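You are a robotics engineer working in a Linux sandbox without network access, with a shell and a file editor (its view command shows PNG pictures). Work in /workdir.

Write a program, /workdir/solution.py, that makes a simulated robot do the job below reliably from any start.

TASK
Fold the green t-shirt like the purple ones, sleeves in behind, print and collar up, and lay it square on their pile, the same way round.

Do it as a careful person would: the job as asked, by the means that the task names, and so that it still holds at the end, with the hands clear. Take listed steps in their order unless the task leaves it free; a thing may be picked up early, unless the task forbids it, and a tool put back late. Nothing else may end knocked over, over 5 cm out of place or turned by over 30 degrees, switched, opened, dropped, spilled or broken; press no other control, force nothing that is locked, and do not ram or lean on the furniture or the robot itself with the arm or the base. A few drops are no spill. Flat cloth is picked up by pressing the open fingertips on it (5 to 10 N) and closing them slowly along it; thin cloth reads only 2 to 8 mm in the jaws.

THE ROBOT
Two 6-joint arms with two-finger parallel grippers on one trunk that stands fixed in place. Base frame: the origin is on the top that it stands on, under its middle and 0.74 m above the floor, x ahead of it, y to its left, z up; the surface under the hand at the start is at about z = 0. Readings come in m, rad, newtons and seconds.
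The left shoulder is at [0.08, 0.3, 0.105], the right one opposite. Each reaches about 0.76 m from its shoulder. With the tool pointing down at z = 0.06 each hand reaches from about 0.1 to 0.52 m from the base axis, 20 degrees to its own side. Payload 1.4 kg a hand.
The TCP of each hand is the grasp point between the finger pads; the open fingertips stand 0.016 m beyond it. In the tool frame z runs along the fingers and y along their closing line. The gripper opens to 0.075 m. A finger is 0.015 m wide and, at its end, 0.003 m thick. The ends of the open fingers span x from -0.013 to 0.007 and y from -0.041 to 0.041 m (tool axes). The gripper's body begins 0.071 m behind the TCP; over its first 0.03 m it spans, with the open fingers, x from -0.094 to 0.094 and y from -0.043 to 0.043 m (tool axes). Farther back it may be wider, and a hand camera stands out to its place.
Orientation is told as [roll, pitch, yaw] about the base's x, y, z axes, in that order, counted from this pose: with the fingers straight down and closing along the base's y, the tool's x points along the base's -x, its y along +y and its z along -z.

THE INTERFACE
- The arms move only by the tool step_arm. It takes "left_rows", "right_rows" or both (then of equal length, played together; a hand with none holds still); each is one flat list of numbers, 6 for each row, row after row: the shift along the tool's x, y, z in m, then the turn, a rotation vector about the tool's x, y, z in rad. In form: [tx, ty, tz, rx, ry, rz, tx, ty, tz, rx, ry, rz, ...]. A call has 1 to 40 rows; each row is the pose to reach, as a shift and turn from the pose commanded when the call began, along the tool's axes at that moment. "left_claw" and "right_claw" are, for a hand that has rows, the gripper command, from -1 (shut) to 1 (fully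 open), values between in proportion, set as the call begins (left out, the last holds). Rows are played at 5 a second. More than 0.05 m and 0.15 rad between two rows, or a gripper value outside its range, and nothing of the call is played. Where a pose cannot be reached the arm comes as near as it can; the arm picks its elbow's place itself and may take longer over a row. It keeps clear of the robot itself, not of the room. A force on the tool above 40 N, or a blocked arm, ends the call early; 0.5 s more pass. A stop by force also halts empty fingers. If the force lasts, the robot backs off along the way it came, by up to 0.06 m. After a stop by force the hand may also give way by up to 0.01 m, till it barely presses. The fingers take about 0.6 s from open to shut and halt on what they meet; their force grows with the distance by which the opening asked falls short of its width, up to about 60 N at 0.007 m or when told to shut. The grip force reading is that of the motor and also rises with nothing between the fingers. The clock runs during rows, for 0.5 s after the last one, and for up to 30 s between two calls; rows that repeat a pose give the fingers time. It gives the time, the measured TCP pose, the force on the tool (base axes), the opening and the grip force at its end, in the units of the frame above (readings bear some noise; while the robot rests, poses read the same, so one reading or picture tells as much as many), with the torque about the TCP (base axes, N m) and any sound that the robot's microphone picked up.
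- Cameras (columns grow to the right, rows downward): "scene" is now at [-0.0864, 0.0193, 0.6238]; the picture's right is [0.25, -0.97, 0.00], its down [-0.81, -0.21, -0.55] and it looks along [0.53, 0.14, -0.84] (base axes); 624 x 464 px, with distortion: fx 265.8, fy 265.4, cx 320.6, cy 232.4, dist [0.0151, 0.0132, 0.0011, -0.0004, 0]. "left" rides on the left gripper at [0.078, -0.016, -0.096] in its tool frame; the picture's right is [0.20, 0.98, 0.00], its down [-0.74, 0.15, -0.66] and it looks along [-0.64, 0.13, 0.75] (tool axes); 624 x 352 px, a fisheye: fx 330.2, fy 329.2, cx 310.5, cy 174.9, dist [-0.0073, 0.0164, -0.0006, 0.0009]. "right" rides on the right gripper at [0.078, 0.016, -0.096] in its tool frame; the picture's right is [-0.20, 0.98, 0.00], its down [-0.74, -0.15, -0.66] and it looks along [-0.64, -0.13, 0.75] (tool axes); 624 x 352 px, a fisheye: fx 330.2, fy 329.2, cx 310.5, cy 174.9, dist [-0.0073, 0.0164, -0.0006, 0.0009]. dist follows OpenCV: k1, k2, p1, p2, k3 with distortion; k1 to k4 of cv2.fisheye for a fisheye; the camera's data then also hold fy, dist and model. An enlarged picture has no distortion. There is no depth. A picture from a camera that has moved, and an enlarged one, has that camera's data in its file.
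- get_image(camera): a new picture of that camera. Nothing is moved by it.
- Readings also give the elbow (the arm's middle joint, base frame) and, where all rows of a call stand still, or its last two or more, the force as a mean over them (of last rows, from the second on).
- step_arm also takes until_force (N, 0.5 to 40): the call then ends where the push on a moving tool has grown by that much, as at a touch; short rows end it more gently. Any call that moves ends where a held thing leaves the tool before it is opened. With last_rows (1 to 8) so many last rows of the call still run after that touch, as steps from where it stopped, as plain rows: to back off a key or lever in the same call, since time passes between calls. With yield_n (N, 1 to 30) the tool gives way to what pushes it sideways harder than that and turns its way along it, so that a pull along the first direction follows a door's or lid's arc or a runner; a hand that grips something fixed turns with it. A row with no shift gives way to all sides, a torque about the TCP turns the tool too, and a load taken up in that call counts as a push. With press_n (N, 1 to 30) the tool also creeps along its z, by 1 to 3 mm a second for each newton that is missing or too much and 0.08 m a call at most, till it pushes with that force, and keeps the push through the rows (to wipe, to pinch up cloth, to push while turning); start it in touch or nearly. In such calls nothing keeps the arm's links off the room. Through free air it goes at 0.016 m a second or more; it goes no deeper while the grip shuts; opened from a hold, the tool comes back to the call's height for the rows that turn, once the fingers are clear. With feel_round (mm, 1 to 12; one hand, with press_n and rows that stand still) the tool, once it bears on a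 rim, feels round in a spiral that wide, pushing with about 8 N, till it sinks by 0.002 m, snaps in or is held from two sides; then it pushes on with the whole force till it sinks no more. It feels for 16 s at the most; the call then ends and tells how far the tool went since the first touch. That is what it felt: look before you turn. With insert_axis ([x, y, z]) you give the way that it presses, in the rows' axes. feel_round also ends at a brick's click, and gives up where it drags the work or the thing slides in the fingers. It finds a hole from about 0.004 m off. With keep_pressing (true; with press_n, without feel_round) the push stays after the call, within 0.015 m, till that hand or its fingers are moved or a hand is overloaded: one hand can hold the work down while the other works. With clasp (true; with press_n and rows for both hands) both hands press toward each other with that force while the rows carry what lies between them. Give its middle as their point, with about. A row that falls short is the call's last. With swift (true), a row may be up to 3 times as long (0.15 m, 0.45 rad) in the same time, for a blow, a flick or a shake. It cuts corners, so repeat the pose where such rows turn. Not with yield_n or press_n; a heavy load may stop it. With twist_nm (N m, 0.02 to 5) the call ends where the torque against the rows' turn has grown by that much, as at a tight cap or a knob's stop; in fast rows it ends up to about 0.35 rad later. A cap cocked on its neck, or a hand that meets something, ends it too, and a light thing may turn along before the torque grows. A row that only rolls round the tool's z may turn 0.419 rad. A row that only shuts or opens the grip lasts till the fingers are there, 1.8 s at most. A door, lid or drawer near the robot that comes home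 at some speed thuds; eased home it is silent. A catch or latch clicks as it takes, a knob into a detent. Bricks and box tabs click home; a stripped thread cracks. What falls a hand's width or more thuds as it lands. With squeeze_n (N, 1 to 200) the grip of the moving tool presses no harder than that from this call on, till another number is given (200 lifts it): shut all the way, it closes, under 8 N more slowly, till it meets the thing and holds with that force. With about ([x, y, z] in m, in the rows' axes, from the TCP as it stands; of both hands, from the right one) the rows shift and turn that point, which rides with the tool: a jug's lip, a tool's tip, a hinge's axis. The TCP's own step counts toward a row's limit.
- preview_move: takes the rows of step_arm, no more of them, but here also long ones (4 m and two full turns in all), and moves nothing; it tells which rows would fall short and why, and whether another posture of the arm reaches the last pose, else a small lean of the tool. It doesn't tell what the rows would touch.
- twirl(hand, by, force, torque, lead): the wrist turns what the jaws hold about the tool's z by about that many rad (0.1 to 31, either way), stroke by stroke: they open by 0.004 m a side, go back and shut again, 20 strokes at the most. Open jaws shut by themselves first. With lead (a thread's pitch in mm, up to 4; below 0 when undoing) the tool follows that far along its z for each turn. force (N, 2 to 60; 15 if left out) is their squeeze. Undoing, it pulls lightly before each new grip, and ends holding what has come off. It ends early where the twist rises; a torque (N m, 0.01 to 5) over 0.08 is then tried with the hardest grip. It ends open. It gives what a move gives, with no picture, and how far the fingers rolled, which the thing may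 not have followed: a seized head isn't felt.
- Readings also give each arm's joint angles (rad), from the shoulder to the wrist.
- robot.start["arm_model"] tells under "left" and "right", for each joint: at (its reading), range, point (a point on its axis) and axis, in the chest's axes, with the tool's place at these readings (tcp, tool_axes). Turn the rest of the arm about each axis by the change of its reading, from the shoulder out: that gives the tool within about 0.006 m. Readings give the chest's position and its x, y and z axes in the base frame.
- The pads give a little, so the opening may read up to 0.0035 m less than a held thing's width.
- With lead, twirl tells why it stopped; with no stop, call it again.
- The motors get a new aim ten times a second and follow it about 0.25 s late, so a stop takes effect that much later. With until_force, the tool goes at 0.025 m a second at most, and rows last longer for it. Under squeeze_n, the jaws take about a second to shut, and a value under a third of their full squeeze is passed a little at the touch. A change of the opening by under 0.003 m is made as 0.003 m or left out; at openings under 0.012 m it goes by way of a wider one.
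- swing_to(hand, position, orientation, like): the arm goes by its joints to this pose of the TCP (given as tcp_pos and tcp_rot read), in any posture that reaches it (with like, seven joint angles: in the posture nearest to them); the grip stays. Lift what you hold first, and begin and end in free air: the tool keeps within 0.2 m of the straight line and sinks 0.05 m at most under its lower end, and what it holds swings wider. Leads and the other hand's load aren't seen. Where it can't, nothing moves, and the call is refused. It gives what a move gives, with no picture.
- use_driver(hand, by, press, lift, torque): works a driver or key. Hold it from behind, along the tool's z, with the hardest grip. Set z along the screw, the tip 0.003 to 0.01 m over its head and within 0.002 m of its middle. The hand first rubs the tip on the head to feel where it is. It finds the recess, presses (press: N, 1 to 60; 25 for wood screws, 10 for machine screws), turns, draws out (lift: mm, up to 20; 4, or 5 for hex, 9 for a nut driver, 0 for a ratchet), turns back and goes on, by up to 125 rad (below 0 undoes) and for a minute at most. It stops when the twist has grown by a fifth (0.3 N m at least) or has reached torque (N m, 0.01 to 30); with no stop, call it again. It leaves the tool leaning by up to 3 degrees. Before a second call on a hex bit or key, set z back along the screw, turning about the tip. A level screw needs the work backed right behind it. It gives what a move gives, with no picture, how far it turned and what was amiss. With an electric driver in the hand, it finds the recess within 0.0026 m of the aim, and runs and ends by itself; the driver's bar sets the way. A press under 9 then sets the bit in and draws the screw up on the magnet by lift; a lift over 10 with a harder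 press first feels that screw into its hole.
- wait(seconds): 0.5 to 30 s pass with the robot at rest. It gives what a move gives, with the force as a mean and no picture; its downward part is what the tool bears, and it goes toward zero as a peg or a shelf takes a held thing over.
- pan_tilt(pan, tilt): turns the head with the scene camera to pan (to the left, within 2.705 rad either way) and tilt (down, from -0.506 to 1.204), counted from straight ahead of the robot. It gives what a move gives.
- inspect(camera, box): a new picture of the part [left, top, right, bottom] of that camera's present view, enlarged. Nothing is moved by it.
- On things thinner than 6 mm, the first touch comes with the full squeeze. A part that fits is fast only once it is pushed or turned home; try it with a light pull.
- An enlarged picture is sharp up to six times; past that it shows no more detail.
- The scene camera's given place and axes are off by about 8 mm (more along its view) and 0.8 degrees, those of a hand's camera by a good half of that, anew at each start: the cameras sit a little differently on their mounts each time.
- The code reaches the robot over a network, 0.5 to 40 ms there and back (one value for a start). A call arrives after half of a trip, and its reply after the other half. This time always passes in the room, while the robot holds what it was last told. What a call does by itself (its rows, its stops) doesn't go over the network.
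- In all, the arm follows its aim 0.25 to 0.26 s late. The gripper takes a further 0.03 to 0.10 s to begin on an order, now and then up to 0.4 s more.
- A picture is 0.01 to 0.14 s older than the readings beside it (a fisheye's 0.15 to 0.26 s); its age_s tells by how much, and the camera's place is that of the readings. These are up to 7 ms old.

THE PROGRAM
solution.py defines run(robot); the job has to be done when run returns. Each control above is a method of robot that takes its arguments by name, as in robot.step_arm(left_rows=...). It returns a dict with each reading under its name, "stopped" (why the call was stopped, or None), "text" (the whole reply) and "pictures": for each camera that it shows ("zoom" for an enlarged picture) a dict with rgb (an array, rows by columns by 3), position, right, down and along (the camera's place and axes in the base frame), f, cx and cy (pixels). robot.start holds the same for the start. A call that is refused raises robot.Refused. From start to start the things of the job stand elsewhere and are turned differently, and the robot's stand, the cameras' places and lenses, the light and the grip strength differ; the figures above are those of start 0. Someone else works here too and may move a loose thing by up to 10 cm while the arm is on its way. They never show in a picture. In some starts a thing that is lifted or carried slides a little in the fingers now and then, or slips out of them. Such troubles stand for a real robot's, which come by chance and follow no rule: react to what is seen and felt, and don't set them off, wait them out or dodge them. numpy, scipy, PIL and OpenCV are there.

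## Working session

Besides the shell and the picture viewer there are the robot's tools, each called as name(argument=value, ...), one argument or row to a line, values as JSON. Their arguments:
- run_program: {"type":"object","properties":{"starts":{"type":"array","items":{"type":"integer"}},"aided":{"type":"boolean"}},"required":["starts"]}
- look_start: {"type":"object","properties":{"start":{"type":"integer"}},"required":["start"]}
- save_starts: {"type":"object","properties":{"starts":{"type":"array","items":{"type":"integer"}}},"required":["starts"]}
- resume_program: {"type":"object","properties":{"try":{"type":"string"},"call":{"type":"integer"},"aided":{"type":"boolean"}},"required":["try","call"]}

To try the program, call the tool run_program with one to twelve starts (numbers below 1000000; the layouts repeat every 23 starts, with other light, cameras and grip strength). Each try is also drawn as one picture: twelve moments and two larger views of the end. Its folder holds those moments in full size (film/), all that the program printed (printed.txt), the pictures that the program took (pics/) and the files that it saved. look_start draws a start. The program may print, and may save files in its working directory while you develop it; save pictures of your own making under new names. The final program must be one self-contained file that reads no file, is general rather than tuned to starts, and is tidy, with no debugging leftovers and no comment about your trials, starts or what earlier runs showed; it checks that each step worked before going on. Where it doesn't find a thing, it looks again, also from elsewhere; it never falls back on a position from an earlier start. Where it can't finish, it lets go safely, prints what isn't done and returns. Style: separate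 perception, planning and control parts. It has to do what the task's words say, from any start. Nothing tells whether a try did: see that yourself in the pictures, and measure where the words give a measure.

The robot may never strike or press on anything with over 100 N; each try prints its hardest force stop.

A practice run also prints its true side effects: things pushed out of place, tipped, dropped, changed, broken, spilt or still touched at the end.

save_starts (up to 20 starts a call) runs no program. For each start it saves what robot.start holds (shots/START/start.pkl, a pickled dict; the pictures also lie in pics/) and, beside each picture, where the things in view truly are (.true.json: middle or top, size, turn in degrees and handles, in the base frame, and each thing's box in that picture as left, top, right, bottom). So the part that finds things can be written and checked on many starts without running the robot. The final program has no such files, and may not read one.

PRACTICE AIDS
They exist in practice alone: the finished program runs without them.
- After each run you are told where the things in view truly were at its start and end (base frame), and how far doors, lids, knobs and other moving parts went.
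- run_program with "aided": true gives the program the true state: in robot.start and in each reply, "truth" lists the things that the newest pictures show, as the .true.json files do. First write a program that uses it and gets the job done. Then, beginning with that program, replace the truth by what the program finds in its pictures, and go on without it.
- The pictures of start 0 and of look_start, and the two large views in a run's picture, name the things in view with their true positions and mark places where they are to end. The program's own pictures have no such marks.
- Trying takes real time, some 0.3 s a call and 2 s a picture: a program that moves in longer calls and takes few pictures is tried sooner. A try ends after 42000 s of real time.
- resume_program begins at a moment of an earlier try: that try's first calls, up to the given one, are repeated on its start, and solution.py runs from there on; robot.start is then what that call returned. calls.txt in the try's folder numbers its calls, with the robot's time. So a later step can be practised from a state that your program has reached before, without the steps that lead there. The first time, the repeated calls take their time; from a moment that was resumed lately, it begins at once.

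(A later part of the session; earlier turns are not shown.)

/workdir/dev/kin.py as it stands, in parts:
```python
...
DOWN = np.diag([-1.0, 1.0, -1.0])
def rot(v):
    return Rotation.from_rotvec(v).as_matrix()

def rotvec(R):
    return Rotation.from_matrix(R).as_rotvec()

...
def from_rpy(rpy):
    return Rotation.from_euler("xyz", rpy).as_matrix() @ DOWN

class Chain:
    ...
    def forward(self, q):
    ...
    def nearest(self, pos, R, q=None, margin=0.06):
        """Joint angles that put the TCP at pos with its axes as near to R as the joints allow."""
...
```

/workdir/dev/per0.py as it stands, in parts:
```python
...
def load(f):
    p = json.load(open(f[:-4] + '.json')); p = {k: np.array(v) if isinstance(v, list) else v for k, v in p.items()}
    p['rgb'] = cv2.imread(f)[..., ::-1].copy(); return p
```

run_program(
  starts=[0,1,2,3,4,5],
)

```text
start 0: the program ran to its end; ended at 123 s after 60 calls; force stops 0; side effects: none; picture: runs/006_start0/film.png
truly, at the start (base frame, m): green t-shirt middle [0.311, 0.027, 0.002], its own corners (two of the hem, then the upper outer ends) [[0.586, 0.185, 0.002], [0.554, -0.178, 0.003], [0.16, -0.235, 0.003], [0.209, 0.311, 0.003]], the middle of its top edge [0.088, 0.047, 0.002], 100% lying open; folded purple t-shirt middle [0.46, 0.408, 0.031], turned 89.0 degrees; folded purple t-shirt middle [0.454, 0.401, 0.01], turned 87.0 degrees
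truly, at the end (base frame, m): green t-shirt middle [0.311, 0.027, 0.002], its own corners (two of the hem, then the upper outer ends) [[0.586, 0.185, 0.002], [0.554, -0.178, 0.003], [0.16, -0.235, 0.003], [0.209, 0.311, 0.003]], the middle of its top edge [0.088, 0.047, 0.002], 100% lying open; folded purple t-shirt middle [0.46, 0.408, 0.031], turned 89.0 degrees; folded purple t-shirt middle [0.454, 0.401, 0.01], turned 87.0 degrees
39, -0.408, 0.149] rot [0.031, -0.445, -0.703] F [7.4, -1.4, 4.3] gap 0.0749 gf 0.1
 t=89.5 None | l pos [0.5279, 0.4312, 0.1466] cmd [0.54, 0.433, 0.148] rot [-0.091, -0.638, 0.367] F [-11.7, -4.2, -5.4] gap 0.0749 gf 0.1 | r pos [0.5922, -0.2027, 0.1228] cmd [0.591, -0.199, 0.113] rot [0.169, -0.476, -0.41] F [-16.5, -4.0, -6.4] gap 0.0749 gf 0.0
 t=94.1 None | l pos [0.3242, 0.4241, 0.1191] cmd [0.324, 0.429, 0.121] rot [0.087, -0.583, 0.229] F [6.1, 1.8, 4.3] gap 0.0749 gf 0.0 | r pos [0.6537, -0.2649, 0.146] cmd [0.661, -0.267, 0.139] rot [0.213, -0.722, -0.096] F [-16.9, 0.8, -5.0] gap 0.0749 gf 0.1
 t=96.0 None | l pos [0.3343, 0.4263, 0.1285] cmd [0.339, 0.428, 0.133] rot [0.108, -0.606, 0.211] F [-6.1, -1.0, -3.6] gap 0.0749 gf 0.1 | r pos [0.6604, -0.2643, 0.1539] cmd [0.661, -0.266, 0.144] rot [0.219, -0.754, -0.099] F [4.7, 1.2, 3.5] gap 0.0749 gf 0.0
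 t=99.5 None | l pos [0.4015, 0.268, 0.1161] cmd [0.401, 0.264, 0.117] rot [0.064, -0.401, -0.351] F [-8.9, 1.7, -5.8] gap 0.0749 gf 0.1 | r pos [0.6253, -0.4559, 0.1936] cmd [0.617, -0.459, 0.217] rot [-0.166, -0.791, -0.085] F [1.7, 0.8, -3.7] gap 0.0749 gf 0.0
 t=106.5 None | l pos [0.379, 0.4474, 0.1955] cmd [0.379, 0.446, 0.196] rot [0.054, -0.433, 0.136] F [-7.5, -5.6, -6.9] gap 0.0749 gf 0.1 | r pos [0.2893, -0.3964, 0.1253] cmd [0.291, -0.397, 0.126] rot [-0.182, -0.344, 0.164] F [5.2, 0.8, 3.6] gap 0.0749 gf 0.0
 t=108.4 None | l pos [0.3778, 0.4414, 0.1895] cmd [0.378, 0.437, 0.186] rot [0.049, -0.415, 0.128] F [3.6, 3.5, 4.8] gap 0.0749 gf 0.1 | r pos [0.3039, -0.4056, 0.1387] cmd [0.305, -0.407, 0.14] rot [-0.199, -0.375, 0.173] F [-4.4, 4.8, -5.4] gap 0.0749 gf 0.1
 t=115.2 None | l pos [0.5567, 0.4773, 0.2143] cmd [0.558, 0.476, 0.206] rot [-0.284, -0.596, 0.922] F [-14.9, -4.9, -9.7] gap 0.0749 gf 0.0 | r pos [0.5299, -0.4846, 0.1336] cmd [0.526, -0.485, 0.125] rot [0.012, -0.384, -0.293] F [-12.4, 5.9, -5.4] gap 0.0749 gf 0.0
 t=119.5 None | l pos [0.6136, 0.4938, 0.2185] cmd [0.625, 0.489, 0.212] rot [0.361, -0.789, -0.163] F [-14.1, -3.4, -6.6] gap 0.0749 gf 0.0 | r pos [0.4326, -0.4693, 0.2205] cmd [0.427, -0.474, 0.227] rot [0.108, -0.398, -0.876] F [11.3, -3.6, 7.9] gap 0.0749 gf 0.1
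 t=121.7 None | l pos [0.6135, 0.4995, 0.2155] cmd [0.615, 0.502, 0.218] rot [0.37, -0.782, -0.19] F [6.8, 0.8, 4.7] gap 0.0749 gf 0.0 | r pos [0.418, -0.4645, 0.2058] cmd [0.417, -0.472, 0.214] rot [0.096, -0.374, -0.876] F [11.3, -4.0, 7.9] gap 0.0749 gf 0.0
1798985633.9219604 1798985721.311332

start 1: the program ran to its end; ended at 120 s after 60 calls; force stops 0; side effects: none; picture: runs/006_start1/film.png
truly, at the start (base frame, m): green t-shirt middle [0.33, 0.027, 0.002], its own corners (two of the hem, then the upper outer ends) [[0.588, 0.212, 0.002], [0.591, -0.153, 0.003], [0.205, -0.248, 0.003], [0.201, 0.301, 0.003]], the middle of its top edge [0.106, 0.025, 0.002], 100% lying open; folded purple t-shirt middle [0.408, 0.405, 0.031], turned 99.0 degrees; folded purple t-shirt middle [0.403, 0.398, 0.01], turned 96.0 degrees
truly, at the end (base frame, m): green t-shirt middle [0.33, 0.027, 0.002], its own corners (two of the hem, then the upper outer ends) [[0.588, 0.212, 0.002], [0.591, -0.153, 0.003], [0.205, -0.248, 0.003], [0.201, 0.301, 0.003]], the middle of its top edge [0.106, 0.025, 0.002], 100% lying open; folded purple t-shirt middle [0.408, 0.405, 0.031], turned 99.0 degrees; folded purple t-shirt middle [0.403, 0.398, 0.01], turned 96.0 degrees
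0.3928, 0.1501] cmd [0.374, -0.39, 0.142] rot [0.129, -0.305, -0.948] F [-2.0, -0.7, 1.5] gap 0.0750 gf 0.0
 t=90.2 None | l pos [0.6567, 0.4631, 0.2132] cmd [0.656, 0.462, 0.236] rot [0.462, -0.878, -0.215] F [9.1, 2.1, 1.5] gap 0.0750 gf 0.1 | r pos [0.537, -0.2231, 0.2102] cmd [0.536, -0.226, 0.203] rot [-0.024, -0.544, -0.218] F [-14.1, -3.2, -8.5] gap 0.0750 gf 0.2
 t=95.4 None | l pos [0.4067, 0.4235, 0.2314] cmd [0.397, 0.425, 0.234] rot [0.142, -0.504, 0.267] F [7.0, 0.6, 3.8] gap 0.0750 gf 0.1 | r pos [0.3545, -0.3025, 0.219] cmd [0.357, -0.303, 0.22] rot [0.103, -0.398, -0.36] F [6.9, 1.7, 6.9] gap 0.0750 gf 0.1
 t=97.3 None | l pos [0.3959, 0.4365, 0.2301] cmd [0.389, 0.436, 0.241] rot [0.145, -0.48, 0.3] F [1.7, -0.6, -2.0] gap 0.0750 gf 0.1 | r pos [0.3512, -0.3058, 0.2256] cmd [0.344, -0.305, 0.233] rot [0.12, -0.423, -0.365] F [1.5, 2.8, -2.9] gap 0.0750 gf 0.0
 t=100.6 None | l pos [0.3969, 0.2231, 0.143] cmd [0.4, 0.217, 0.134] rot [-0.092, -0.241, 0.225] F [-0.8, 0.1, 3.2] gap 0.0750 gf 0.1 | r pos [0.3428, -0.4059, 0.244] cmd [0.34, -0.408, 0.246] rot [0.107, -0.478, -0.765] F [-7.4, 2.6, -8.1] gap 0.0750 gf 0.0
 t=105.8 None | l pos [0.3269, 0.4091, 0.2152] cmd [0.313, 0.41, 0.215] rot [0.11, -0.447, 0.208] F [6.4, 0.4, 4.9] gap 0.0750 gf 0.0 | r pos [0.6148, -0.2877, 0.1482] cmd [0.615, -0.28, 0.143] rot [-0.117, -0.578, 0.423] F [-8.8, 0.0, -3.6] gap 0.0750 gf 0.0
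 t=107.8 None | l pos [0.3283, 0.4124, 0.2208] cmd [0.326, 0.417, 0.222] rot [0.113, -0.443, 0.208] F [-5.6, -3.5, -7.2] gap 0.0750 gf 0.0 | r pos [0.6194, -0.2756, 0.1454] cmd [0.624, -0.27, 0.149] rot [-0.124, -0.59, 0.449] F [2.1, -0.9, 2.2] gap 0.0750 gf 0.0
 t=112.9 None | l pos [0.6312, 0.5059, 0.2228] cmd [0.641, 0.508, 0.225] rot [0.447, -0.852, -0.196] F [-13.7, -5.2, -5.7] gap 0.0750 gf 0.0 | r pos [0.5891, -0.2017, 0.197] cmd [0.583, -0.201, 0.211] rot [-0.171, -0.628, 0.587] F [15.4, 1.6, 7.4] gap 0.0750 gf 0.0
 t=117.3 None | l pos [0.517, 0.2411, 0.1604] cmd [0.506, 0.243, 0.165] rot [0.028, -0.564, -0.122] F [12.1, -0.3, 4.3] gap 0.0750 gf 0.1 | r pos [0.5895, -0.532, 0.2196] cmd [0.588, -0.536, 0.237] rot [-0.457, -0.7, 0.295] F [12.4, -5.1, 6.1] gap 0.0750 gf 0.1
 t=119.4 None | l pos [0.5075, 0.2426, 0.1422] cmd [0.508, 0.243, 0.15] rot [0.024, -0.513, -0.115] F [11.1, -1.0, 3.8] gap 0.0750 gf 0.1 | r pos [0.5782, -0.522, 0.2298] cmd [0.578, -0.522, 0.245] rot [-0.466, -0.698, 0.305] F [16.0, -7.0, 8.6] gap 0.0750 gf 0.0
1798985633.087584 1798985720.634176

start 2: the program ran to its end; ended at 119 s after 60 calls; force stops 0; side effects: none; picture: runs/006_start2/film.png
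truly, at the start (base frame, m): green t-shirt middle [0.317, -0.022, 0.002], its own corners (two of the hem, then the upper outer ends) [[0.589, 0.14, 0.002], [0.562, -0.223, 0.003], [0.169, -0.286, 0.003], [0.211, 0.261, 0.003]], the middle of its top edge [0.093, -0.005, 0.002], 100% lying open; folded purple t-shirt middle [0.393, 0.363, 0.031], turned 89.0 degrees; folded purple t-shirt middle [0.387, 0.357, 0.01], turned 86.0 degrees
truly, at the end (base frame, m): green t-shirt middle [0.317, -0.022, 0.002], its own corners (two of the hem, then the upper outer ends) [[0.589, 0.14, 0.002], [0.562, -0.223, 0.003], [0.169, -0.286, 0.003], [0.211, 0.261, 0.003]], the middle of its top edge [0.093, -0.005, 0.002], 100% lying open; folded purple t-shirt middle [0.393, 0.363, 0.031], turned 89.0 degrees; folded purple t-shirt middle [0.387, 0.357, 0.01], turned 86.0 degrees
md [0.336, -0.29, 0.127] rot [-0.019, -0.347, 0.071] F [2.5, 0.6, 4.2] gap 0.0751 gf 0.0
 t=90.8 None | l pos [0.4801, 0.448, 0.1181] cmd [0.47, 0.448, 0.132] rot [0.04, -0.208, 0.358] F [14.0, 3.8, 4.3] gap 0.0751 gf 0.1 | r pos [0.5405, -0.5336, 0.2071] cmd [0.541, -0.532, 0.196] rot [0.25, -0.616, -0.874] F [-7.1, 4.7, -2.7] gap 0.0751 gf 0.2
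 t=94.7 None | l pos [0.5687, 0.223, 0.1724] cmd [0.567, 0.217, 0.189] rot [-0.18, -0.573, 0.225] F [14.6, -2.5, 5.3] gap 0.0751 gf 0.0 | r pos [0.4231, -0.4498, 0.2378] cmd [0.423, -0.452, 0.245] rot [-0.234, -0.525, -0.185] F [8.2, -3.6, 7.3] gap 0.0751 gf 0.0
 t=96.7 None | l pos [0.5615, 0.2281, 0.177] cmd [0.562, 0.227, 0.193] rot [-0.185, -0.571, 0.235] F [14.4, -2.3, 7.0] gap 0.0751 gf 0.1 | r pos [0.4109, -0.4487, 0.2317] cmd [0.411, -0.451, 0.24] rot [-0.244, -0.517, -0.173] F [8.4, -2.3, 7.7] gap 0.0751 gf 0.1
 t=101.2 None | l pos [0.3204, 0.2898, 0.1815] cmd [0.311, 0.286, 0.18] rot [-0.166, -0.346, 0.396] F [5.3, -1.0, 3.5] gap 0.0751 gf 0.1 | r pos [0.4654, -0.4551, 0.2286] cmd [0.466, -0.454, 0.224] rot [-0.019, -0.466, -0.529] F [-12.6, 4.8, -11.7] gap 0.0751 gf 0.0
 t=104.4 None | l pos [0.4511, 0.3258, 0.1594] cmd [0.463, 0.327, 0.162] rot [0.077, -0.539, 0.052] F [-9.2, 1.4, -4.4] gap 0.0751 gf 0.0 | r pos [0.4686, -0.4306, 0.1974] cmd [0.466, -0.427, 0.185] rot [0.138, -0.309, -0.935] F [-3.4, 0.7, -0.1] gap 0.0751 gf 0.0
 t=106.4 None | l pos [0.4525, 0.3131, 0.1603] cmd [0.453, 0.314, 0.162] rot [0.092, -0.546, 0.016] F [6.9, 1.1, 3.7] gap 0.0751 gf 0.0 | r pos [0.4788, -0.4364, 0.1997] cmd [0.481, -0.438, 0.194] rot [0.159, -0.327, -0.951] F [-13.1, 5.8, -9.4] gap 0.0751 gf 0.1
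 t=111.3 None | l pos [0.3374, 0.2502, 0.1632] cmd [0.339, 0.246, 0.164] rot [-0.311, -0.562, 0.508] F [4.1, -0.1, 3.6] gap 0.0751 gf 0.0 | r pos [0.4479, -0.2935, 0.1394] cmd [0.45, -0.293, 0.147] rot [0.286, -0.489, -0.787] F [9.8, -1.3, 3.4] gap 0.0751 gf 0.1
 t=115.7 None | l pos [0.3451, 0.284, 0.2227] cmd [0.343, 0.284, 0.225] rot [-0.035, -0.67, -0.255] F [-5.1, -2.7, -7.0] gap 0.0751 gf 0.1 | r pos [0.4205, -0.3214, 0.1141] cmd [0.422, -0.321, 0.112] rot [0.007, -0.414, -0.192] F [-9.4, 1.1, -5.3] gap 0.0751 gf 0.1
 t=117.6 None | l pos [0.3405, 0.2713, 0.2327] cmd [0.335, 0.271, 0.237] rot [-0.044, -0.671, -0.288] F [-2.2, 1.4, -7.2] gap 0.0751 gf 0.0 | r pos [0.42, -0.3271, 0.1142] cmd [0.418, -0.328, 0.112] rot [0.005, -0.412, -0.189] F [-4.6, 1.8, -1.7] gap 0.0751 gf 0.0
1798985633.934082 1798985717.947704

start 3: the program ran to its end; ended at 112 s after 60 calls; force stops 0; side effects: none; picture: runs/006_start3/film.png
truly, at the start (base frame, m): green t-shirt middle [0.299, 0.016, 0.002], its own corners (two of the hem, then the upper outer ends) [[0.581, 0.161, 0.002], [0.531, -0.2, 0.003], [0.136, -0.238, 0.003], [0.211, 0.306, 0.003]], the middle of its top edge [0.077, 0.047, 0.002], 100% lying open; folded purple t-shirt middle [0.432, 0.361, 0.031], turned 83.0 degrees; folded purple t-shirt middle [0.425, 0.356, 0.01], turned 80.0 degrees
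truly, at the end (base frame, m): green t-shirt middle [0.299, 0.016, 0.002], its own corners (two of the hem, then the upper outer ends) [[0.581, 0.161, 0.002], [0.531, -0.2, 0.003], [0.136, -0.238, 0.003], [0.211, 0.306, 0.003]], the middle of its top edge [0.077, 0.047, 0.002], 100% lying open; folded purple t-shirt middle [0.432, 0.361, 0.031], turned 83.0 degrees; folded purple t-shirt middle [0.425, 0.356, 0.01], turned 80.0 degrees
179, 0.2355] cmd [0.48, -0.52, 0.227] rot [0.183, -0.606, -0.915] F [-12.7, 6.7, -10.1] gap 0.0749 gf 0.2
 t=79.6 None | l pos [0.5503, 0.1742, 0.1622] cmd [0.561, 0.174, 0.163] rot [-0.083, -0.615, 0.039] F [-11.3, 3.5, -6.0] gap 0.0749 gf 0.0 | r pos [0.4953, -0.3348, 0.2047] cmd [0.491, -0.33, 0.191] rot [-0.112, -0.393, 0.253] F [-0.4, -1.3, 2.0] gap 0.0749 gf 0.1
 t=83.9 None | l pos [0.2984, 0.4239, 0.15] cmd [0.291, 0.419, 0.149] rot [0.07, -0.286, 0.365] F [6.4, 0.6, 3.6] gap 0.0749 gf 0.0 | r pos [0.3966, -0.2453, 0.1758] cmd [0.397, -0.24, 0.18] rot [-0.112, -0.4, 0.569] F [8.5, -0.2, 4.8] gap 0.0749 gf 0.0
 t=85.8 None | l pos [0.2986, 0.4223, 0.1487] cmd [0.297, 0.418, 0.149] rot [0.068, -0.281, 0.355] F [-1.5, 0.7, -1.4] gap 0.0749 gf 0.1 | r pos [0.3846, -0.2476, 0.1726] cmd [0.385, -0.245, 0.177] rot [-0.114, -0.4, 0.576] F [7.3, 1.5, 5.0] gap 0.0749 gf 0.1
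 t=91.4 None | l pos [0.3668, 0.3435, 0.1711] cmd [0.369, 0.34, 0.173] rot [-0.145, -0.569, 0.491] F [6.0, 2.1, 4.6] gap 0.0749 gf 0.1 | r pos [0.5571, -0.2693, 0.2318] cmd [0.555, -0.271, 0.222] rot [-0.382, -0.428, 1.221] F [-12.2, -0.8, -8.0] gap 0.0749 gf 0.0
 t=96.7 None | l pos [0.5925, 0.2607, 0.1794] cmd [0.592, 0.256, 0.172] rot [0.143, -0.705, -0.492] F [-13.9, 1.2, -8.4] gap 0.0749 gf 0.2 | r pos [0.5075, -0.3309, 0.1413] cmd [0.508, -0.337, 0.152] rot [0.005, -0.443, -0.117] F [12.1, -0.3, 4.6] gap 0.0749 gf 0.1
 t=98.6 None | l pos [0.582, 0.2623, 0.1547] cmd [0.584, 0.26, 0.167] rot [0.108, -0.648, -0.475] F [11.8, -1.1, 4.4] gap 0.0749 gf 0.0 | r pos [0.5078, -0.3291, 0.1411] cmd [0.507, -0.331, 0.163] rot [0.007, -0.447, -0.136] F [1.2, -0.3, -4.7] gap 0.0749 gf 0.2
 t=103.5 None | l pos [0.4906, 0.5302, 0.1759] cmd [0.484, 0.529, 0.187] rot [-0.298, -0.506, 0.92] F [5.7, 3.1, 0.2] gap 0.0749 gf 0.1 | r pos [0.5658, -0.3033, 0.1936] cmd [0.565, -0.298, 0.185] rot [-0.082, -0.564, 0.22] F [-12.1, -0.5, -6.4] gap 0.0749 gf 0.1
 t=109.0 None | l pos [0.3549, 0.4487, 0.142] cmd [0.346, 0.446, 0.145] rot [-0.016, -0.25, 0.419] F [6.9, 4.2, 2.0] gap 0.0749 gf 0.0 | r pos [0.363, -0.3186, 0.1263] cmd [0.365, -0.324, 0.13] rot [0.073, -0.297, -0.555] F [8.5, 0.0, 2.6] gap 0.0749 gf 0.1
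 t=111.0 None | l pos [0.3429, 0.4404, 0.1419] cmd [0.336, 0.439, 0.144] rot [-0.016, -0.243, 0.413] F [7.9, 4.2, 2.9] gap 0.0749 gf 0.0 | r pos [0.3592, -0.3186, 0.1327] cmd [0.355, -0.322, 0.135] rot [0.087, -0.323, -0.571] F [7.2, 0.1, 3.1] gap 0.0749 gf 0.0
1798985633.7446258 1798985715.3347569

start 4: the program ran to its end; ended at 121 s after 60 calls; force stops 0; side effects: none; picture: runs/006_start4/film.png
truly, at the start (base frame, m): green t-shirt middle [0.305, -0.035, 0.002], its own corners (two of the hem, then the upper outer ends) [[0.567, 0.145, 0.002], [0.563, -0.219, 0.003], [0.176, -0.308, 0.003], [0.181, 0.241, 0.003]], the middle of its top edge [0.081, -0.033, 0.002], 100% lying open; folded purple t-shirt middle [0.379, 0.356, 0.031], turned 83.0 degrees; folded purple t-shirt middle [0.372, 0.35, 0.01], turned 80.0 degrees
truly, at the end (base frame, m): green t-shirt middle [0.305, -0.035, 0.002], its own corners (two of the hem, then the upper outer ends) [[0.567, 0.145, 0.002], [0.563, -0.219, 0.003], [0.176, -0.308, 0.003], [0.181, 0.241, 0.003]], the middle of its top edge [0.081, -0.033, 0.002], 100% lying open; folded purple t-shirt middle [0.379, 0.356, 0.031], turned 83.0 degrees; folded purple t-shirt middle [0.372, 0.35, 0.01], turned 80.0 degrees
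53, -0.278, 0.211] rot [-0.059, -0.609, 0.362] F [-12.6, -0.1, -8.5] gap 0.0750 gf 0.1
 t=83.3 None | l pos [0.3645, 0.2329, 0.2364] cmd [0.364, 0.234, 0.234] rot [-0.032, -0.354, -0.084] F [-6.6, 2.0, -7.6] gap 0.0750 gf 0.0 | r pos [0.5214, -0.3506, 0.1557] cmd [0.52, -0.354, 0.148] rot [0.068, -0.305, -0.204] F [-16.4, 2.7, -7.9] gap 0.0750 gf 0.0
 t=88.2 None | l pos [0.4586, 0.5107, 0.1709] cmd [0.465, 0.519, 0.168] rot [-0.163, -0.335, 1.204] F [-10.9, -6.8, -7.8] gap 0.0750 gf 0.1 | r pos [0.4586, -0.2216, 0.2225] cmd [0.448, -0.223, 0.229] rot [0.052, -0.389, -0.084] F [11.3, 1.1, 6.8] gap 0.0750 gf 0.1
 t=90.7 None | l pos [0.4761, 0.5252, 0.1877] cmd [0.474, 0.531, 0.18] rot [-0.199, -0.372, 1.232] F [-12.4, -8.3, -9.0] gap 0.0750 gf 0.0 | r pos [0.4399, -0.212, 0.2159] cmd [0.438, -0.211, 0.224] rot [0.04, -0.354, -0.082] F [11.7, 1.8, 8.4] gap 0.0750 gf 0.0
 t=96.9 None | l pos [0.3255, 0.3514, 0.1161] cmd [0.327, 0.353, 0.119] rot [0.066, -0.386, 0.307] F [7.3, 1.6, 3.2] gap 0.0750 gf 0.0 | r pos [0.668, -0.2685, 0.1263] cmd [0.677, -0.272, 0.123] rot [0.115, -0.749, -0.284] F [-15.7, -0.7, -4.7] gap 0.0750 gf 0.0
 t=103.6 None | l pos [0.5993, 0.3749, 0.2178] cmd [0.6, 0.377, 0.208] rot [-0.377, -0.611, 0.869] F [-12.4, -3.4, -5.3] gap 0.0750 gf 0.0 | r pos [0.5698, -0.3354, 0.199] cmd [0.561, -0.337, 0.209] rot [-0.189, -0.522, 0.33] F [12.7, 0.5, 5.1] gap 0.0750 gf 0.1
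 t=105.8 None | l pos [0.6028, 0.3776, 0.2238] cmd [0.604, 0.38, 0.214] rot [-0.4, -0.622, 0.888] F [-2.7, -2.1, -0.2] gap 0.0750 gf 0.0 | r pos [0.5497, -0.3344, 0.1974] cmd [0.55, -0.334, 0.21] rot [-0.174, -0.487, 0.323] F [14.6, 0.1, 7.2] gap 0.0750 gf 0.1
 t=110.6 None | l pos [0.4115, 0.2404, 0.1878] cmd [0.403, 0.237, 0.193] rot [0.031, -0.218, -0.223] F [7.4, 0.6, 2.7] gap 0.0750 gf 0.0 | r pos [0.6035, -0.5378, 0.2352] cmd [0.606, -0.543, 0.229] rot [-0.134, -0.916, -0.255] F [1.4, 0.4, 1.7] gap 0.0750 gf 0.0
 t=118.2 None | l pos [0.6197, 0.3982, 0.1411] cmd [0.627, 0.398, 0.135] rot [-0.182, -0.62, 0.286] F [-11.3, -3.8, -2.9] gap 0.0750 gf 0.1 | r pos [0.3162, -0.4352, 0.1147] cmd [0.318, -0.435, 0.116] rot [0.006, -0.647, -0.389] F [5.8, -1.1, 3.3] gap 0.0750 gf 0.1
 t=120.4 None | l pos [0.6243, 0.3896, 0.1145] cmd [0.627, 0.384, 0.127] rot [-0.192, -0.593, 0.295] F [16.3, 4.2, 5.2] gap 0.0750 gf 0.1 | r pos [0.3117, -0.4455, 0.1155] cmd [0.312, -0.445, 0.124] rot [0.005, -0.658, -0.389] F [3.1, 1.2, -3.8] gap 0.0750 gf 0.1
1798985633.0898316 1798985721.1374955

start 5: the program ran to its end; ended at 109 s after 60 calls; force stops 0; side effects: none; picture: runs/006_start5/film.png
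truly, at the start (base frame, m): green t-shirt middle [0.325, 0.017, 0.002], its own corners (two of the hem, then the upper outer ends) [[0.585, 0.199, 0.002], [0.584, -0.166, 0.003], [0.197, -0.257, 0.003], [0.198, 0.292, 0.003]], the middle of its top edge [0.101, 0.018, 0.002], 100% lying open; folded purple t-shirt middle [0.461, 0.394, 0.031], turned 88.0 degrees; folded purple t-shirt middle [0.455, 0.388, 0.01], turned 86.0 degrees
truly, at the end (base frame, m): green t-shirt middle [0.325, 0.017, 0.002], its own corners (two of the hem, then the upper outer ends) [[0.585, 0.199, 0.002], [0.584, -0.166, 0.003], [0.197, -0.257, 0.003], [0.198, 0.292, 0.003]], the middle of its top edge [0.101, 0.018, 0.002], 100% lying open; folded purple t-shirt middle [0.461, 0.394, 0.031], turned 88.0 degrees; folded purple t-shirt middle [0.455, 0.388, 0.01], turned 86.0 degrees
22] cmd [0.629, -0.291, 0.136] rot [-0.085, -0.599, 0.064] F [19.5, 0.6, 5.2] gap 0.0750 gf 0.1
 t=79.3 None | l pos [0.611, 0.2668, 0.2357] cmd [0.622, 0.267, 0.234] rot [0.106, -0.796, -0.249] F [-13.9, 0.0, -8.2] gap 0.0750 gf 0.0 | r pos [0.5637, -0.3193, 0.1521] cmd [0.551, -0.318, 0.146] rot [0.163, -0.366, -0.511] F [-4.8, 1.1, -3.6] gap 0.0750 gf 0.1
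 t=85.2 None | l pos [0.3234, 0.3396, 0.1862] cmd [0.314, 0.337, 0.184] rot [0.019, -0.396, -0.086] F [5.6, -1.4, 4.1] gap 0.0750 gf 0.0 | r pos [0.3957, -0.2874, 0.1752] cmd [0.395, -0.288, 0.181] rot [-0.042, -0.196, 0.042] F [9.7, -0.1, 4.6] gap 0.0750 gf 0.0
 t=87.2 None | l pos [0.3125, 0.3502, 0.1879] cmd [0.304, 0.347, 0.186] rot [0.023, -0.4, -0.082] F [7.3, -0.9, 4.2] gap 0.0750 gf 0.1 | r pos [0.3994, -0.2886, 0.1881] cmd [0.397, -0.291, 0.194] rot [-0.044, -0.227, 0.047] F [-3.2, -0.1, -5.6] gap 0.0750 gf 0.0
 t=91.3 None | l pos [0.4738, 0.3113, 0.1917] cmd [0.477, 0.312, 0.191] rot [-0.026, -0.386, 0.136] F [-12.3, 0.3, -8.3] gap 0.0750 gf 0.1 | r pos [0.5617, -0.493, 0.1308] cmd [0.569, -0.501, 0.124] rot [-0.009, -0.508, -0.534] F [-12.1, 5.4, -4.2] gap 0.0750 gf 0.0
 t=94.6 None | l pos [0.4736, 0.34, 0.1491] cmd [0.475, 0.346, 0.157] rot [-0.145, -0.37, 0.736] F [11.5, 0.5, 5.5] gap 0.0750 gf 0.1 | r pos [0.6074, -0.2606, 0.1917] cmd [0.607, -0.263, 0.208] rot [0.304, -0.583, -0.623] F [9.7, 0.8, 3.1] gap 0.0750 gf 0.0
 t=96.5 None | l pos [0.4718, 0.3396, 0.1599] cmd [0.467, 0.343, 0.165] rot [-0.166, -0.392, 0.757] F [10.9, 1.0, 4.2] gap 0.0750 gf 0.2 | r pos [0.6145, -0.2617, 0.1953] cmd [0.617, -0.266, 0.202] rot [0.332, -0.606, -0.644] F [9.0, 0.4, 4.1] gap 0.0750 gf 0.0
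 t=101.7 None | l pos [0.6022, 0.3799, 0.1837] cmd [0.603, 0.376, 0.175] rot [0.156, -0.644, -0.016] F [-15.6, -2.1, -8.5] gap 0.0750 gf 0.2 | r pos [0.568, -0.1976, 0.1673] cmd [0.562, -0.193, 0.18] rot [-0.171, -0.469, 0.747] F [3.5, 0.0, -1.2] gap 0.0750 gf 0.0
 t=106.2 None | l pos [0.5564, 0.4611, 0.2389] cmd [0.548, 0.464, 0.245] rot [0.199, -0.695, 0.164] F [11.9, 2.6, 5.8] gap 0.0750 gf 0.1 | r pos [0.6287, -0.193, 0.2094] cmd [0.632, -0.199, 0.224] rot [0.344, -0.749, -0.244] F [1.2, 0.6, -0.8] gap 0.0750 gf 0.0
 t=108.1 None | l pos [0.5555, 0.4702, 0.2441] cmd [0.56, 0.474, 0.254] rot [0.201, -0.712, 0.176] F [-5.9, -2.7, -5.1] gap 0.0750 gf 0.1 | r pos [0.6367, -0.1966, 0.2158] cmd [0.642, -0.203, 0.219] rot [0.372, -0.78, -0.278] F [1.5, 0.7, 1.3] gap 0.0750 gf 0.0
1798985633.84017 1798985712.5453079
```

```bash
cd /workdir/runs; ls; tail -qn1 */printed.txt
```

```text
002_start1
004_start0
005_start0
006_start0
006_start1
006_start2
006_start3
006_start4
006_start5
4.986183166503906
152.69514274597168
1798985633.9219604 1798985721.311332
1798985633.087584 1798985720.634176
1798985633.934082 1798985717.947704
1798985633.7446258 1798985715.3347569
1798985633.0898316 1798985721.1374955
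1798985633.84017 1798985712.5453079
```

```bash
cd /workdir/dev; cat > fit1.py <<'EOF'
from kin import *
import pickle,glob
np.set_printoptions(precision=4,suppress=True,linewidth=200)
for d in sorted(glob.glob('../runs/006_*')):
    am,log=pickle.load(open(d+'/log.pkl','rb'))
    for s in('left','right'):
        ch=Chain(am[s],np.array([0,0,0.105]))
        E=[];D=[];FK=[];W=[]
        prev=ch.at
        for qs,cmd,a,b in log:
            qm=np.array(b[s+'_joint angles'])[ch.live]; qa=np.array(a[s+'_joint angles'])[ch.live]
            E.append(qs[s][-1]-qm); D.append(qs[s][-1]-prev); prev=qs[s][-1]; W.append(qm-qa)
            FK.append(ch.forward(qm)[0]-b[s+'_tcp_pos'])
        E,D,FK,W=map(np.array,(E,D,FK,W))
        half=[];mid=[];sd=[]
        for j in range(6):
            up=D[:,j]>0.08; dn=D[:,j]<-0.08
            half.append((E[up,j].mean()-E[dn,j].mean())/2); mid.append((E[up,j].mean()+E[dn,j].mean())/2); sd.append((E[up,j].std()+E[dn,j].std())/2)
        print(d[-6:],s[0],'half',np.array(half),'mid',np.array(mid),'sd',np.array(sd),'fk',np.abs(FK).max().round(4),'late',np.abs(W).max().round(3))
for j in range(6):
    o=np.argsort(D[:,j]); print(j); print(D[o,j].round(2)); print((E[o,j]*1000).round())
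EOF
python3 fit1.py; grep -h '^      ' ../runs/006_*/printed.txt | cut -c1-150| sort | uniq -c | head
```

```text
start0 l half [0.0049 0.025  0.0215 0.0268 0.0164 0.015 ] mid [ 0.0015 -0.0002 -0.0093  0.0028  0.0028  0.0011] sd [0.0021 0.0095 0.009  0.006  0.0013 0.0023] fk 0.0008 late 0.022
start0 r half [0.0073 0.027  0.0196 0.0162 0.0153 0.0124] mid [ 0.0004  0.0012 -0.0082  0.0025  0.0013  0.0011] sd [0.0021 0.0091 0.009  0.0087 0.0018 0.0023] fk 0.0007 late 0.014
start1 l half [0.0043 0.0219 0.0146 0.0196 0.0164 0.0134] mid [ 0.0004 -0.0016 -0.0003 -0.0023  0.0017 -0.001 ] sd [0.0027 0.0086 0.0143 0.0108 0.0018 0.0023] fk 0.0008 late 0.014
start1 r half [0.0062 0.0186 0.0118 0.0236 0.0196 0.0161] mid [ 0.001  -0.0028  0.0049 -0.0006 -0.0009  0.0003] sd [0.0024 0.0072 0.0135 0.0048 0.0022 0.0033] fk 0.0007 late 0.016
start2 l half [0.0053 0.0217 0.0159 0.0231 0.0151 0.013 ] mid [ 0.0015 -0.0034 -0.0036 -0.0016 -0.0002  0.0012] sd [0.0043 0.0075 0.0072 0.0073 0.0032 0.0037] fk 0.0008 late 0.024
start2 r half [0.0051 0.0212 0.0111 0.0232 0.0152 0.0131] mid [-0.0003 -0.0066  0.0101 -0.0045 -0.0008  0.0014] sd [0.0025 0.0102 0.0183 0.011  0.0028 0.002 ] fk 0.0007 late 0.013
start3 l half [0.0043 0.0258 0.0174 0.0217 0.0173 0.0151] mid [ 0.      0.0032 -0.0046  0.001  -0.0011  0.    ] sd [0.0026 0.011  0.0134 0.0078 0.0022 0.0016] fk 0.0007 late 0.018
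start3 r half [0.0065 0.0248 0.0149 0.024  0.0152 0.012 ] mid [ 0.0003 -0.0045  0.0019 -0.0018 -0.0013  0.0001] sd [0.0022 0.0064 0.0065 0.0069 0.002  0.0019] fk 0.001 late 0.013
start4 l half [0.0055 0.026  0.0195 0.0157 0.016  0.0145] mid [ 0.0008  0.0027 -0.0077  0.0025  0.0001  0.0005] sd [0.003  0.0057 0.0083 0.0092 0.002  0.002 ] fk 0.0007 late 0.011
start4 r half [0.0065 0.023  0.0139 0.0152 0.0173 0.0148] mid [ 0.0006 -0.0073  0.0056 -0.0053  0.0012 -0.0005] sd [0.0026 0.0099 0.0138 0.0064 0.0022 0.0018] fk 0.0006 late 0.01
start5 l half [0.0042 0.0285 0.0246 0.0228 0.0174 0.0127] mid [ 0.0008  0.0056 -0.0153  0.0051  0.0003  0.    ] sd [0.0028 0.0082 0.0102 0.0055 0.0025 0.0025] fk 0.001 late 0.021
start5 r half [0.0043 0.0309 0.017  0.0182 0.0161 0.0116] mid [-0.0007  0.0023 -0.0057  0.006  -0.0005  0.0005] sd [0.0036 0.0097 0.0159 0.0086 0.0016 0.0026] fk 0.0008 late 0.014
0
[-0.57 -0.46 -0.41 -0.26 -0.17 -0.12 -0.08 -0.03 -0.01 -0.01 -0.01 -0.01 -0.    0.01  0.01  0.01  0.02  0.02  0.03  0.03  0.06  0.07  0.12  0.14  0.17  0.21  0.22  0.24  0.41  0.48]
[  1.   0.  -6.  -8.  -8.  -5.  -9. -11. -11.   0.  -7.   1.   1.   2.  11.   1.   7.   7.   2.   8.   5.  10.   8.   5.   7.   6.   4.   1.  -3.   1.]
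1
[-0.85 -0.63 -0.55 -0.36 -0.35 -0.2  -0.15 -0.15 -0.14 -0.1  -0.06 -0.06 -0.03 -0.02 -0.01  0.    0.    0.02  0.02  0.02  0.03  0.05  0.06  0.23  0.3   0.42  0.42  0.68  0.84  0.94]
[-23. -27. -15. -24. -31. -39. -11. -39. -32. -45. -21. -14. -42. -20. -28. -18.  24.  -8. -20.  -4. -15.  12.  22.  25.  20.  40.  23.  43.  37.  43.]
2
[-1.24 -1.03 -0.75 -0.75 -0.53 -0.25 -0.2  -0.14 -0.11 -0.11 -0.08 -0.08 -0.    0.    0.    0.    0.    0.    0.05  0.06  0.07  0.11  0.15  0.24  0.36  0.45  0.45  0.63  0.83  1.11]
[-46. -43.  -8. -50.  -4. -14.  44. -38. -48. -19. -19. -26.   9.  20. -20.  20.  11.  17.  20. -15.  11.  -0.  22.  11.  17.   3.  15.  10.  12.  11.]
3
[-0.56 -0.52 -0.49 -0.34 -0.32 -0.3  -0.22 -0.08 -0.06 -0.04 -0.04 -0.04 -0.04 -0.02 -0.02 -0.01  0.02  0.02  0.03  0.05  0.06  0.1   0.1   0.15  0.2   0.23  0.33  0.43  0.45  0.48]
[-14. -10. -13. -27.   0. -12.  -5. -17. -12. -20. -21. -31. -22. -17. -24.  -1.  26.   8.  17.  15.  16.  17.  16.  28.  28.  13.  29.  15.  44.  29.]
4
[-0.23 -0.2  -0.17 -0.17 -0.12 -0.1  -0.01 -0.01 -0.01 -0.   -0.   -0.   -0.    0.    0.01  0.02  0.02  0.02  0.02  0.03  0.04  0.05  0.06  0.07  0.07  0.08  0.09  0.09  0.1   0.19]
[-18. -16. -17. -20. -15. -14.   4.   5. -18.   2.  13.   6.  13.   8.  16.  13.  -2.   3.  11.  11.  12.   9.   9.  14.  15.  16.  17.  17.  14.  15.]
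5
[-1.12 -1.06 -0.68 -0.45 -0.42 -0.41 -0.05 -0.04 -0.03 -0.01 -0.01 -0.01 -0.    0.01  0.01  0.02  0.02  0.02  0.05  0.18  0.24  0.29  0.34  0.35  0.38  0.38  0.4   0.45  0.64  0.8 ]
[-13. -11. -13.  -8. -12. -10. -11.  -9. -16. -11. -11.   6.   7.  -7.  18.   1.   8.  14.  12.  12.   6.  11.   9.  13.  12.  17.   9.  15.  18.  11.]
```

```bash
cd /workdir/dev; cat > fit2.py <<'EOF'
from kin import *
import pickle,glob
np.set_printoptions(precision=4,suppress=True,linewidth=200)
for d in sorted(glob.glob('../runs/006_*')):
    am,log=pickle.load(open(d+'/log.pkl','rb'))
    for s in('left','right'):
        ch=Chain(am[s],np.array([0,0,0.105]))
        E=[];T=[]
        for qs,cmd,a,b in log:
            qm=np.array(b[s+'_joint angles'])[ch.live]
            p,R,ax,pt=ch.forward(qm)
            J=np.vstack([np.cross(ax,p-pt).T,ax.T])
            T.append(-J.T@np.r_[b[s+'_ft_force'],b[s+'_wrist_torque']]); E.append(qs[s][-1]-qm)
        E,T=np.array(E),np.array(T)
        k=[np.polyfit(T[:,j],E[:,j],1) for j in range(6)]
        print(d[-6:],s[0],'kp',np.array([1/x[0] for x in k]).round(1),'off',np.array([x[1] for x in k]),'res',np.array([np.std(E[:,j]-np.polyval(k[j],T[:,j])) for j in range(6)]))
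print(np.c_[T,E*1000].round(2))
EOF
python3 fit2.py
```

```text
start0 l kp [  81.7  -85.9  158.2 -400.2   62.2   21.3] off [ 0.0021  0.0014 -0.0031 -0.007  -0.0014 -0.0029] res [0.004  0.014  0.0129 0.0234 0.0144 0.0092]
start0 r kp [  93.7  -89.9  164.3 -459.2   85.3   28.1] off [-0.0007 -0.003  -0.007   0.0009 -0.0011  0.0023] res [0.0047 0.0208 0.0094 0.0152 0.0138 0.0099]
start1 l kp [  98.4  -98.9  243.2 3193.6   43.5   33.2] off [ 0.0006 -0.0057  0.0006  0.0042  0.0005 -0.0025] res [0.0034 0.0171 0.0172 0.0235 0.0134 0.0108]
start1 r kp [  97.3 -124.4  281.9 -230.3   81.2   25.8] off [ 0.0004 -0.0063  0.0041 -0.006   0.0014 -0.0001] res [0.005  0.0148 0.0148 0.0207 0.0178 0.0131]
start2 l kp [   91.3   -85.7   215.8 -8713.4    52.4    24.5] off [-0.0001 -0.0048 -0.0009 -0.0048  0.001   0.0034] res [0.0044 0.0178 0.013  0.021  0.0133 0.0112]
start2 r kp [  96.4  -92.2  306.5 -916.4   84.3   22.7] off [ 0.0006 -0.0068  0.0085 -0.006  -0.0032 -0.0017] res [0.0043 0.0161 0.0198 0.0235 0.0138 0.0099]
start3 l kp [   91.8   -76.6   160.7 -1149.7    30.5    19.1] off [-0.0007 -0.0021 -0.0043 -0.0006  0.0006 -0.0015] res [0.0035 0.0168 0.0136 0.0209 0.0135 0.0113]
start3 r kp [   88.4  -105.4   304.8 -1077.3    50.3    38.3] off [ 0.0005 -0.0028  0.0016 -0.0031 -0.0036 -0.0001] res [0.0036 0.0192 0.0131 0.0231 0.0132 0.0106]
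start4 l kp [  105.   -106.4   228.6 -2774.8   310.3    23.1] off [ 0.0012  0.0041 -0.0109  0.0034 -0.0025 -0.0027] res [0.0043 0.0212 0.0162 0.0166 0.0148 0.0107]
start4 r kp [  89.2  -90.5  205.4 -967.4  200.9   23.9] off [ 0.0018 -0.0125  0.0033 -0.0048  0.001   0.0011] res [0.0042 0.0163 0.0139 0.017  0.0164 0.0126]
start5 l kp [ 165.7  -78.5  149.4 -664.    21.5  154.4] off [ 0.0007 -0.0019 -0.0112  0.0078 -0.0025 -0.0035] res [0.0036 0.0128 0.0128 0.0239 0.0145 0.0122]
start5 r kp [ 108.9  -62.3  196.  -354.1   51.5   34.2] off [-0.0009 -0.0081 -0.0053  0.0028  0.0046  0.0025] res [0.005  0.0145 0.0189 0.0189 0.0119 0.0104]
[[ -0.07  -1.93  -3.21  -3.3    0.22  -0.13   0.21  25.33  -8.49  25.89  13.96  -8.59]
 [  0.65   1.32   3.81   3.57  -0.28  -0.05  10.38 -31.86   3.13 -11.78   4.1   16.98]
 [  0.53   1.81   4.22   3.65  -0.17  -0.09  11.4  -42.06  20.   -16.84   8.5   17.88]
 [  0.32  -1.72  -3.1   -3.43  -0.12  -0.48   4.29  20.36  -4.    28.89 -19.68 -12.96]
 [ -0.46   0.97   3.19   2.29   0.21   0.1   -8.19 -23.    11.33 -12.65 -15.23  11.94]
 [  0.76   0.44   2.56   2.14  -0.32   0.29   7.91 -20.18   8.67   8.3    2.54  14.48]
 [ -0.38  -1.32  -3.46  -2.49   0.25   0.01   1.15  22.93 -14.35  12.68  15.17  11.18]
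 [  0.47   0.85   2.41   1.64  -0.21   0.07   1.43 -15.2   11.41  17.05   9.22   9.26]
 [  0.4    0.73   2.74   1.87  -0.22   0.07   4.63 -20.84  11.09  -1.48  11.35  12.01]
 [  0.38  -2.29  -3.96  -3.73   0.14  -0.18  -7.8   37.26 -42.82  27.89  15.27  -7.94]
 [  0.69  -1.79  -3.3   -3.65  -0.28  -0.08   1.47  39.66 -38.   -10.32 -17.01  -7.  ]
 [  0.3    1.83   3.23   3.24  -0.06   0.15   1.73 -13.63  -0.48 -11.53  -2.37   8.47]
 [  0.33   1.29   3.24   3.96  -0.06  -0.24   1.28 -10.84 -48.    44.43  16.07  18.02]
 [ -0.35   1.22   3.86   3.35   0.24  -0.07   1.19 -39.37  10.04 -13.99  13.04 -12.72]
 [  0.74  -1.69  -2.95  -2.21  -0.15   0.02   7.03  11.68 -25.53  17.3   15.79   1.34]
 [ -0.32   0.93   3.66   2.82   0.18   0.03   7.76 -30.69  15.15 -20.48  16.7  -10.85]
 [  0.43   0.54   2.46   1.82  -0.37   0.13   2.11 -23.79  16.64  14.55 -17.78   5.6 ]
 [ -0.3   -0.57  -2.14  -1.36   0.11  -0.1  -11.39  21.98 -19.33  14.75 -17.66 -16.21]
 [  0.1   -2.6   -4.11  -4.22   0.08   0.37   5.67  43.44 -46.     0.19  11.11  13.3 ]
 [  0.97  -1.99  -2.94  -2.83  -0.16  -0.04   7.43  24.41 -15.09  15.92  16.81 -10.3 ]
 [ -0.1    2.13   4.2    4.23   0.1   -0.08   0.68 -45.49  22.44 -21.11  12.69 -10.66]
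 [ -0.59   0.19  -0.27  -0.53   0.1    0.11  -5.11 -15.41  44.    28.89 -13.55  14.81]
 [  0.35   0.57   2.77   2.26  -0.08  -0.03   4.62 -27.31  11.52 -16.59  14.36 -12.44]
 [  0.19  -1.22  -1.66  -0.67   0.11  -0.05   0.23  -3.94 -19.44  15.56  12.69 -10.65]
 [ -0.36  -1.73  -2.92  -3.13   0.17   0.17  -6.2   42.77 -50.    -5.29   8.89  11.54]
 [  0.56   0.89   1.93   2.34  -0.13  -0.13  -3.15 -38.5   20.   -23.57   5.56   9.21]
 [ -0.14   1.59   2.22   2.24   0.08  -0.23  -6.99 -19.85  20.   -22.05   2.13   5.87]
 [  0.52  -0.27   0.71   1.34  -0.25   0.08   7.19 -17.68 -20.    27.6  -16.46 -10.55]
 [ -0.15  -1.82  -1.4   -0.81   0.05   0.14  -9.14 -27.77  11.   -27.5   12.26  11.49]
 [ -0.23   0.13   0.31   0.35   0.11  -0.01 -10.62  -8.05  17.   -31.19   4.91   6.74]]
```

```bash
cd /workdir/dev; cat > ctl.py <<'EOF'

SIDES = ("left", "right")
UP = np.array([0.0, 0.0, 1.0])
TIP = 0.016
ROW_TIME = 0.2
PLAY = np.array([0.005, 0.022, 0.016, 0.019, 0.015, 0.012])
STIFFNESS = np.array([80.0, 80.0, 80.0, 10.0, 10.0, 10.0])
LOG = open("log.txt", "w", buffering=1)

def log(*a):
    print(*a, file=LOG)

def lean(yaw, tilt, roll=0.0):
    """Tool axes: fingers lean by tilt toward the azimuth yaw, rolled about themselves."""
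    return rot([0, 0, yaw]) @ rot([0, -tilt, 0]) @ DOWN @ rot([0, 0, roll])

def blend(R0, R1, t):
    return R0 @ rot(rotvec(R0.T @ R1) * t)

def claw_for(gap):
    return 2 * gap / 0.075 - 1

class Arm:
    def __init__(self, side, start):
        self.side = side
        self.chain = Chain(start["arm_model"][side], np.array(start["chest position"]))
        self.read(start)
        self.sent = self.q.copy()

    def read(self, reply):
        self.q = np.array(reply[self.side + "_joint angles"])[self.chain.live]
        self.pos = np.array(reply[self.side + "_tcp_pos"])
        self.R = from_rpy(reply[self.side + "_tcp_rot"])
        self.gap = reply[self.side + "_finger_gap"]
        self.force = np.array(reply[self.side + "_ft_force"])

    def joints(self, path):
        q, out = self.q, []
        for pos, R in path:
            q, p, _ = self.chain.nearest(pos, R, q)
            out.append(q)
        return out

    def aims(self, wanted, push=None):
        """Joint aims that lead the wanted angles by the joints' friction and by a push."""
        lead = np.clip(self.sent - self.q, -PLAY, PLAY)
        before, out = self.q, []
        for q in wanted:
            lead = np.clip(lead + 5 * (q - before), -PLAY, PLAY)
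            before = q
            out.append(q + lead)
        if push is not None:
            p, _, axes, points = self.chain.forward(wanted[-1])
            give = np.cross(axes, p - TIP * UP - points) @ push / STIFFNESS
            give += np.clip(3 * give, -PLAY, PLAY)
            out += [wanted[-1] + give] * 2
        return [np.clip(q, self.chain.range[:, 0] + 0.025, self.chain.range[:, 1] - 0.025) for q in out]

class Rig:
    def __init__(self, robot):
        self.robot = robot
        self.arms = {s: Arm(s, robot.start) for s in SIDES}
        self.last = robot.start

    def play(self, aims, tag="", gap=None, **options):
        """Send joint aims as rows, split where a step would be too long."""
        n = max(len(a) for a in aims.values())
        aims = {s: [self.arms[s].sent] + a + [a[-1]] * (n - len(a)) for s, a in aims.items()}
        rows = {s: [] for s in aims}
        for k in range(n):
            parts = 1
            for s, a in aims.items():
                (p0, R0), (p1, R1) = (self.arms[s].chain.forward(q)[:2] for q in a[k:k + 2])
                parts = max(parts, math.ceil(np.linalg.norm(p1 - p0) / 0.047), math.ceil(np.linalg.norm(rotvec(R0.T @ R1)) / 0.14))
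            for s, a in aims.items():
                rows[s] += [a[k] + (a[k + 1] - a[k]) * i / parts for i in range(1, parts + 1)]
        for first in range(0, len(rows[s]), 40):
            call = dict(options)
            for s, qs in rows.items():
                arm = self.arms[s]
                p0, R0 = arm.chain.forward(arm.sent)[:2]
                poses = [arm.chain.forward(q)[:2] for q in qs[first:first + 40]]
                call[s + "_rows"] = [float(v) for p, R in poses for v in np.r_[R0.T @ (p - p0), rotvec(R0.T @ R)]]
                if gap is not None:
                    call[s + "_claw"] = claw_for(gap[s] if isinstance(gap, dict) else gap)
                arm.sent = qs[first:first + 40][-1]
            self.last = r = self.robot.step_arm(**call)
            for arm in self.arms.values():
                arm.read(r)
            extra = [l for l in r['text'].split('\n') if not (l.startswith(('left_', 'right_', 'chest', 'head', 'clock')) or 'joints allow' in l)]
            log(tag, 't=%.1f' % r['clock'], r['stopped'] or '', *['| %s %s lead %s F %s gap %.4f' % (s[0], r[s + '_tcp_pos'], ((self.arms[s].sent - self.arms[s].q) * 1000).round().astype(int).tolist(), r[s + '_ft_force'], r[s + '_finger_gap']) for s in aims], *extra)

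    def follow(self, paths, tag="", push=None, **options):
        self.play({s: self.arms[s].aims(self.arms[s].joints(p), push) for s, p in paths.items()}, tag, **options)
        log('      err', *['%s %s %.0fdeg' % (s[0], ((self.arms[s].pos - p[-1][0]) * 1000).round(1), np.degrees(np.linalg.norm(rotvec(self.arms[s].R.T @ p[-1][1])))) for s, p in paths.items()])

    def move(self, goals, tag="", speed=0.22, **options):
        """Straight lines through each hand's list of poses, the hands in step."""
        at = {s: (self.arms[s].pos, self.arms[s].R) for s in goals}
        paths = {s: [] for s in goals}
        for k in range(max(len(g) for g in goals.values())):
            to = {s: g[min(k, len(g) - 1)] for s, g in goals.items()}
            n = max(max(np.linalg.norm(to[s][0] - at[s][0]) / (speed * ROW_TIME), np.linalg.norm(rotvec(at[s][1].T @ to[s][1])) / 0.13) for s in goals)
            n = max(1, math.ceil(n))
            for s in goals:
                (p0, R0), (p1, R1) = at[s], to[s]
                paths[s] += [(p0 + (p1 - p0) * i / n, blend(R0, R1, i / n)) for i in range(1, n + 1)]
            at = to
        self.follow(paths, tag, **options)

    def grip(self, sides, gap, tag="", **options):
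        self.play({s: [self.arms[s].sent] for s in sides}, tag, gap=gap, **options)
EOF
cat > e3.py <<'EOF'
def run(robot):
    import pickle
    g = Rig(robot); out=[]
    for r,t in ((0.2,0.0),(0.35,0.1),(0.5,0.4),(0.58,0.6)):
        a=-0.45
        R=lean(a,t); p=np.array([0.06+r*math.cos(a),-0.3+r*math.sin(a),TIP])
        g.move({'right':[(p+0.07*UP,R),(p+0.015*UP,R)]},'above',gap=0.03)
        g.move({'right':[(p+0.012*UP,R)]},'corr')
        g.move({'right':[(p+0.0*UP,R)]},'down',speed=0.05)
        arm=g.arms['right']
        for f in (3,6,10,15,20):
            g.play({'right':arm.aims([arm.q],-f*UP)},'push %d'%f)
            out.append((r,f,arm.sent.copy(),arm.q.copy(),arm.force.copy()))
        g.move({'right':[(p+0.07*UP,R)]},'up')
    pickle.dump((robot.start['arm_model'],out),open('log.pkl','wb'))
EOF
cat kin.py ctl.py e3.py > ../solution.py
```

```text
(no output)
```

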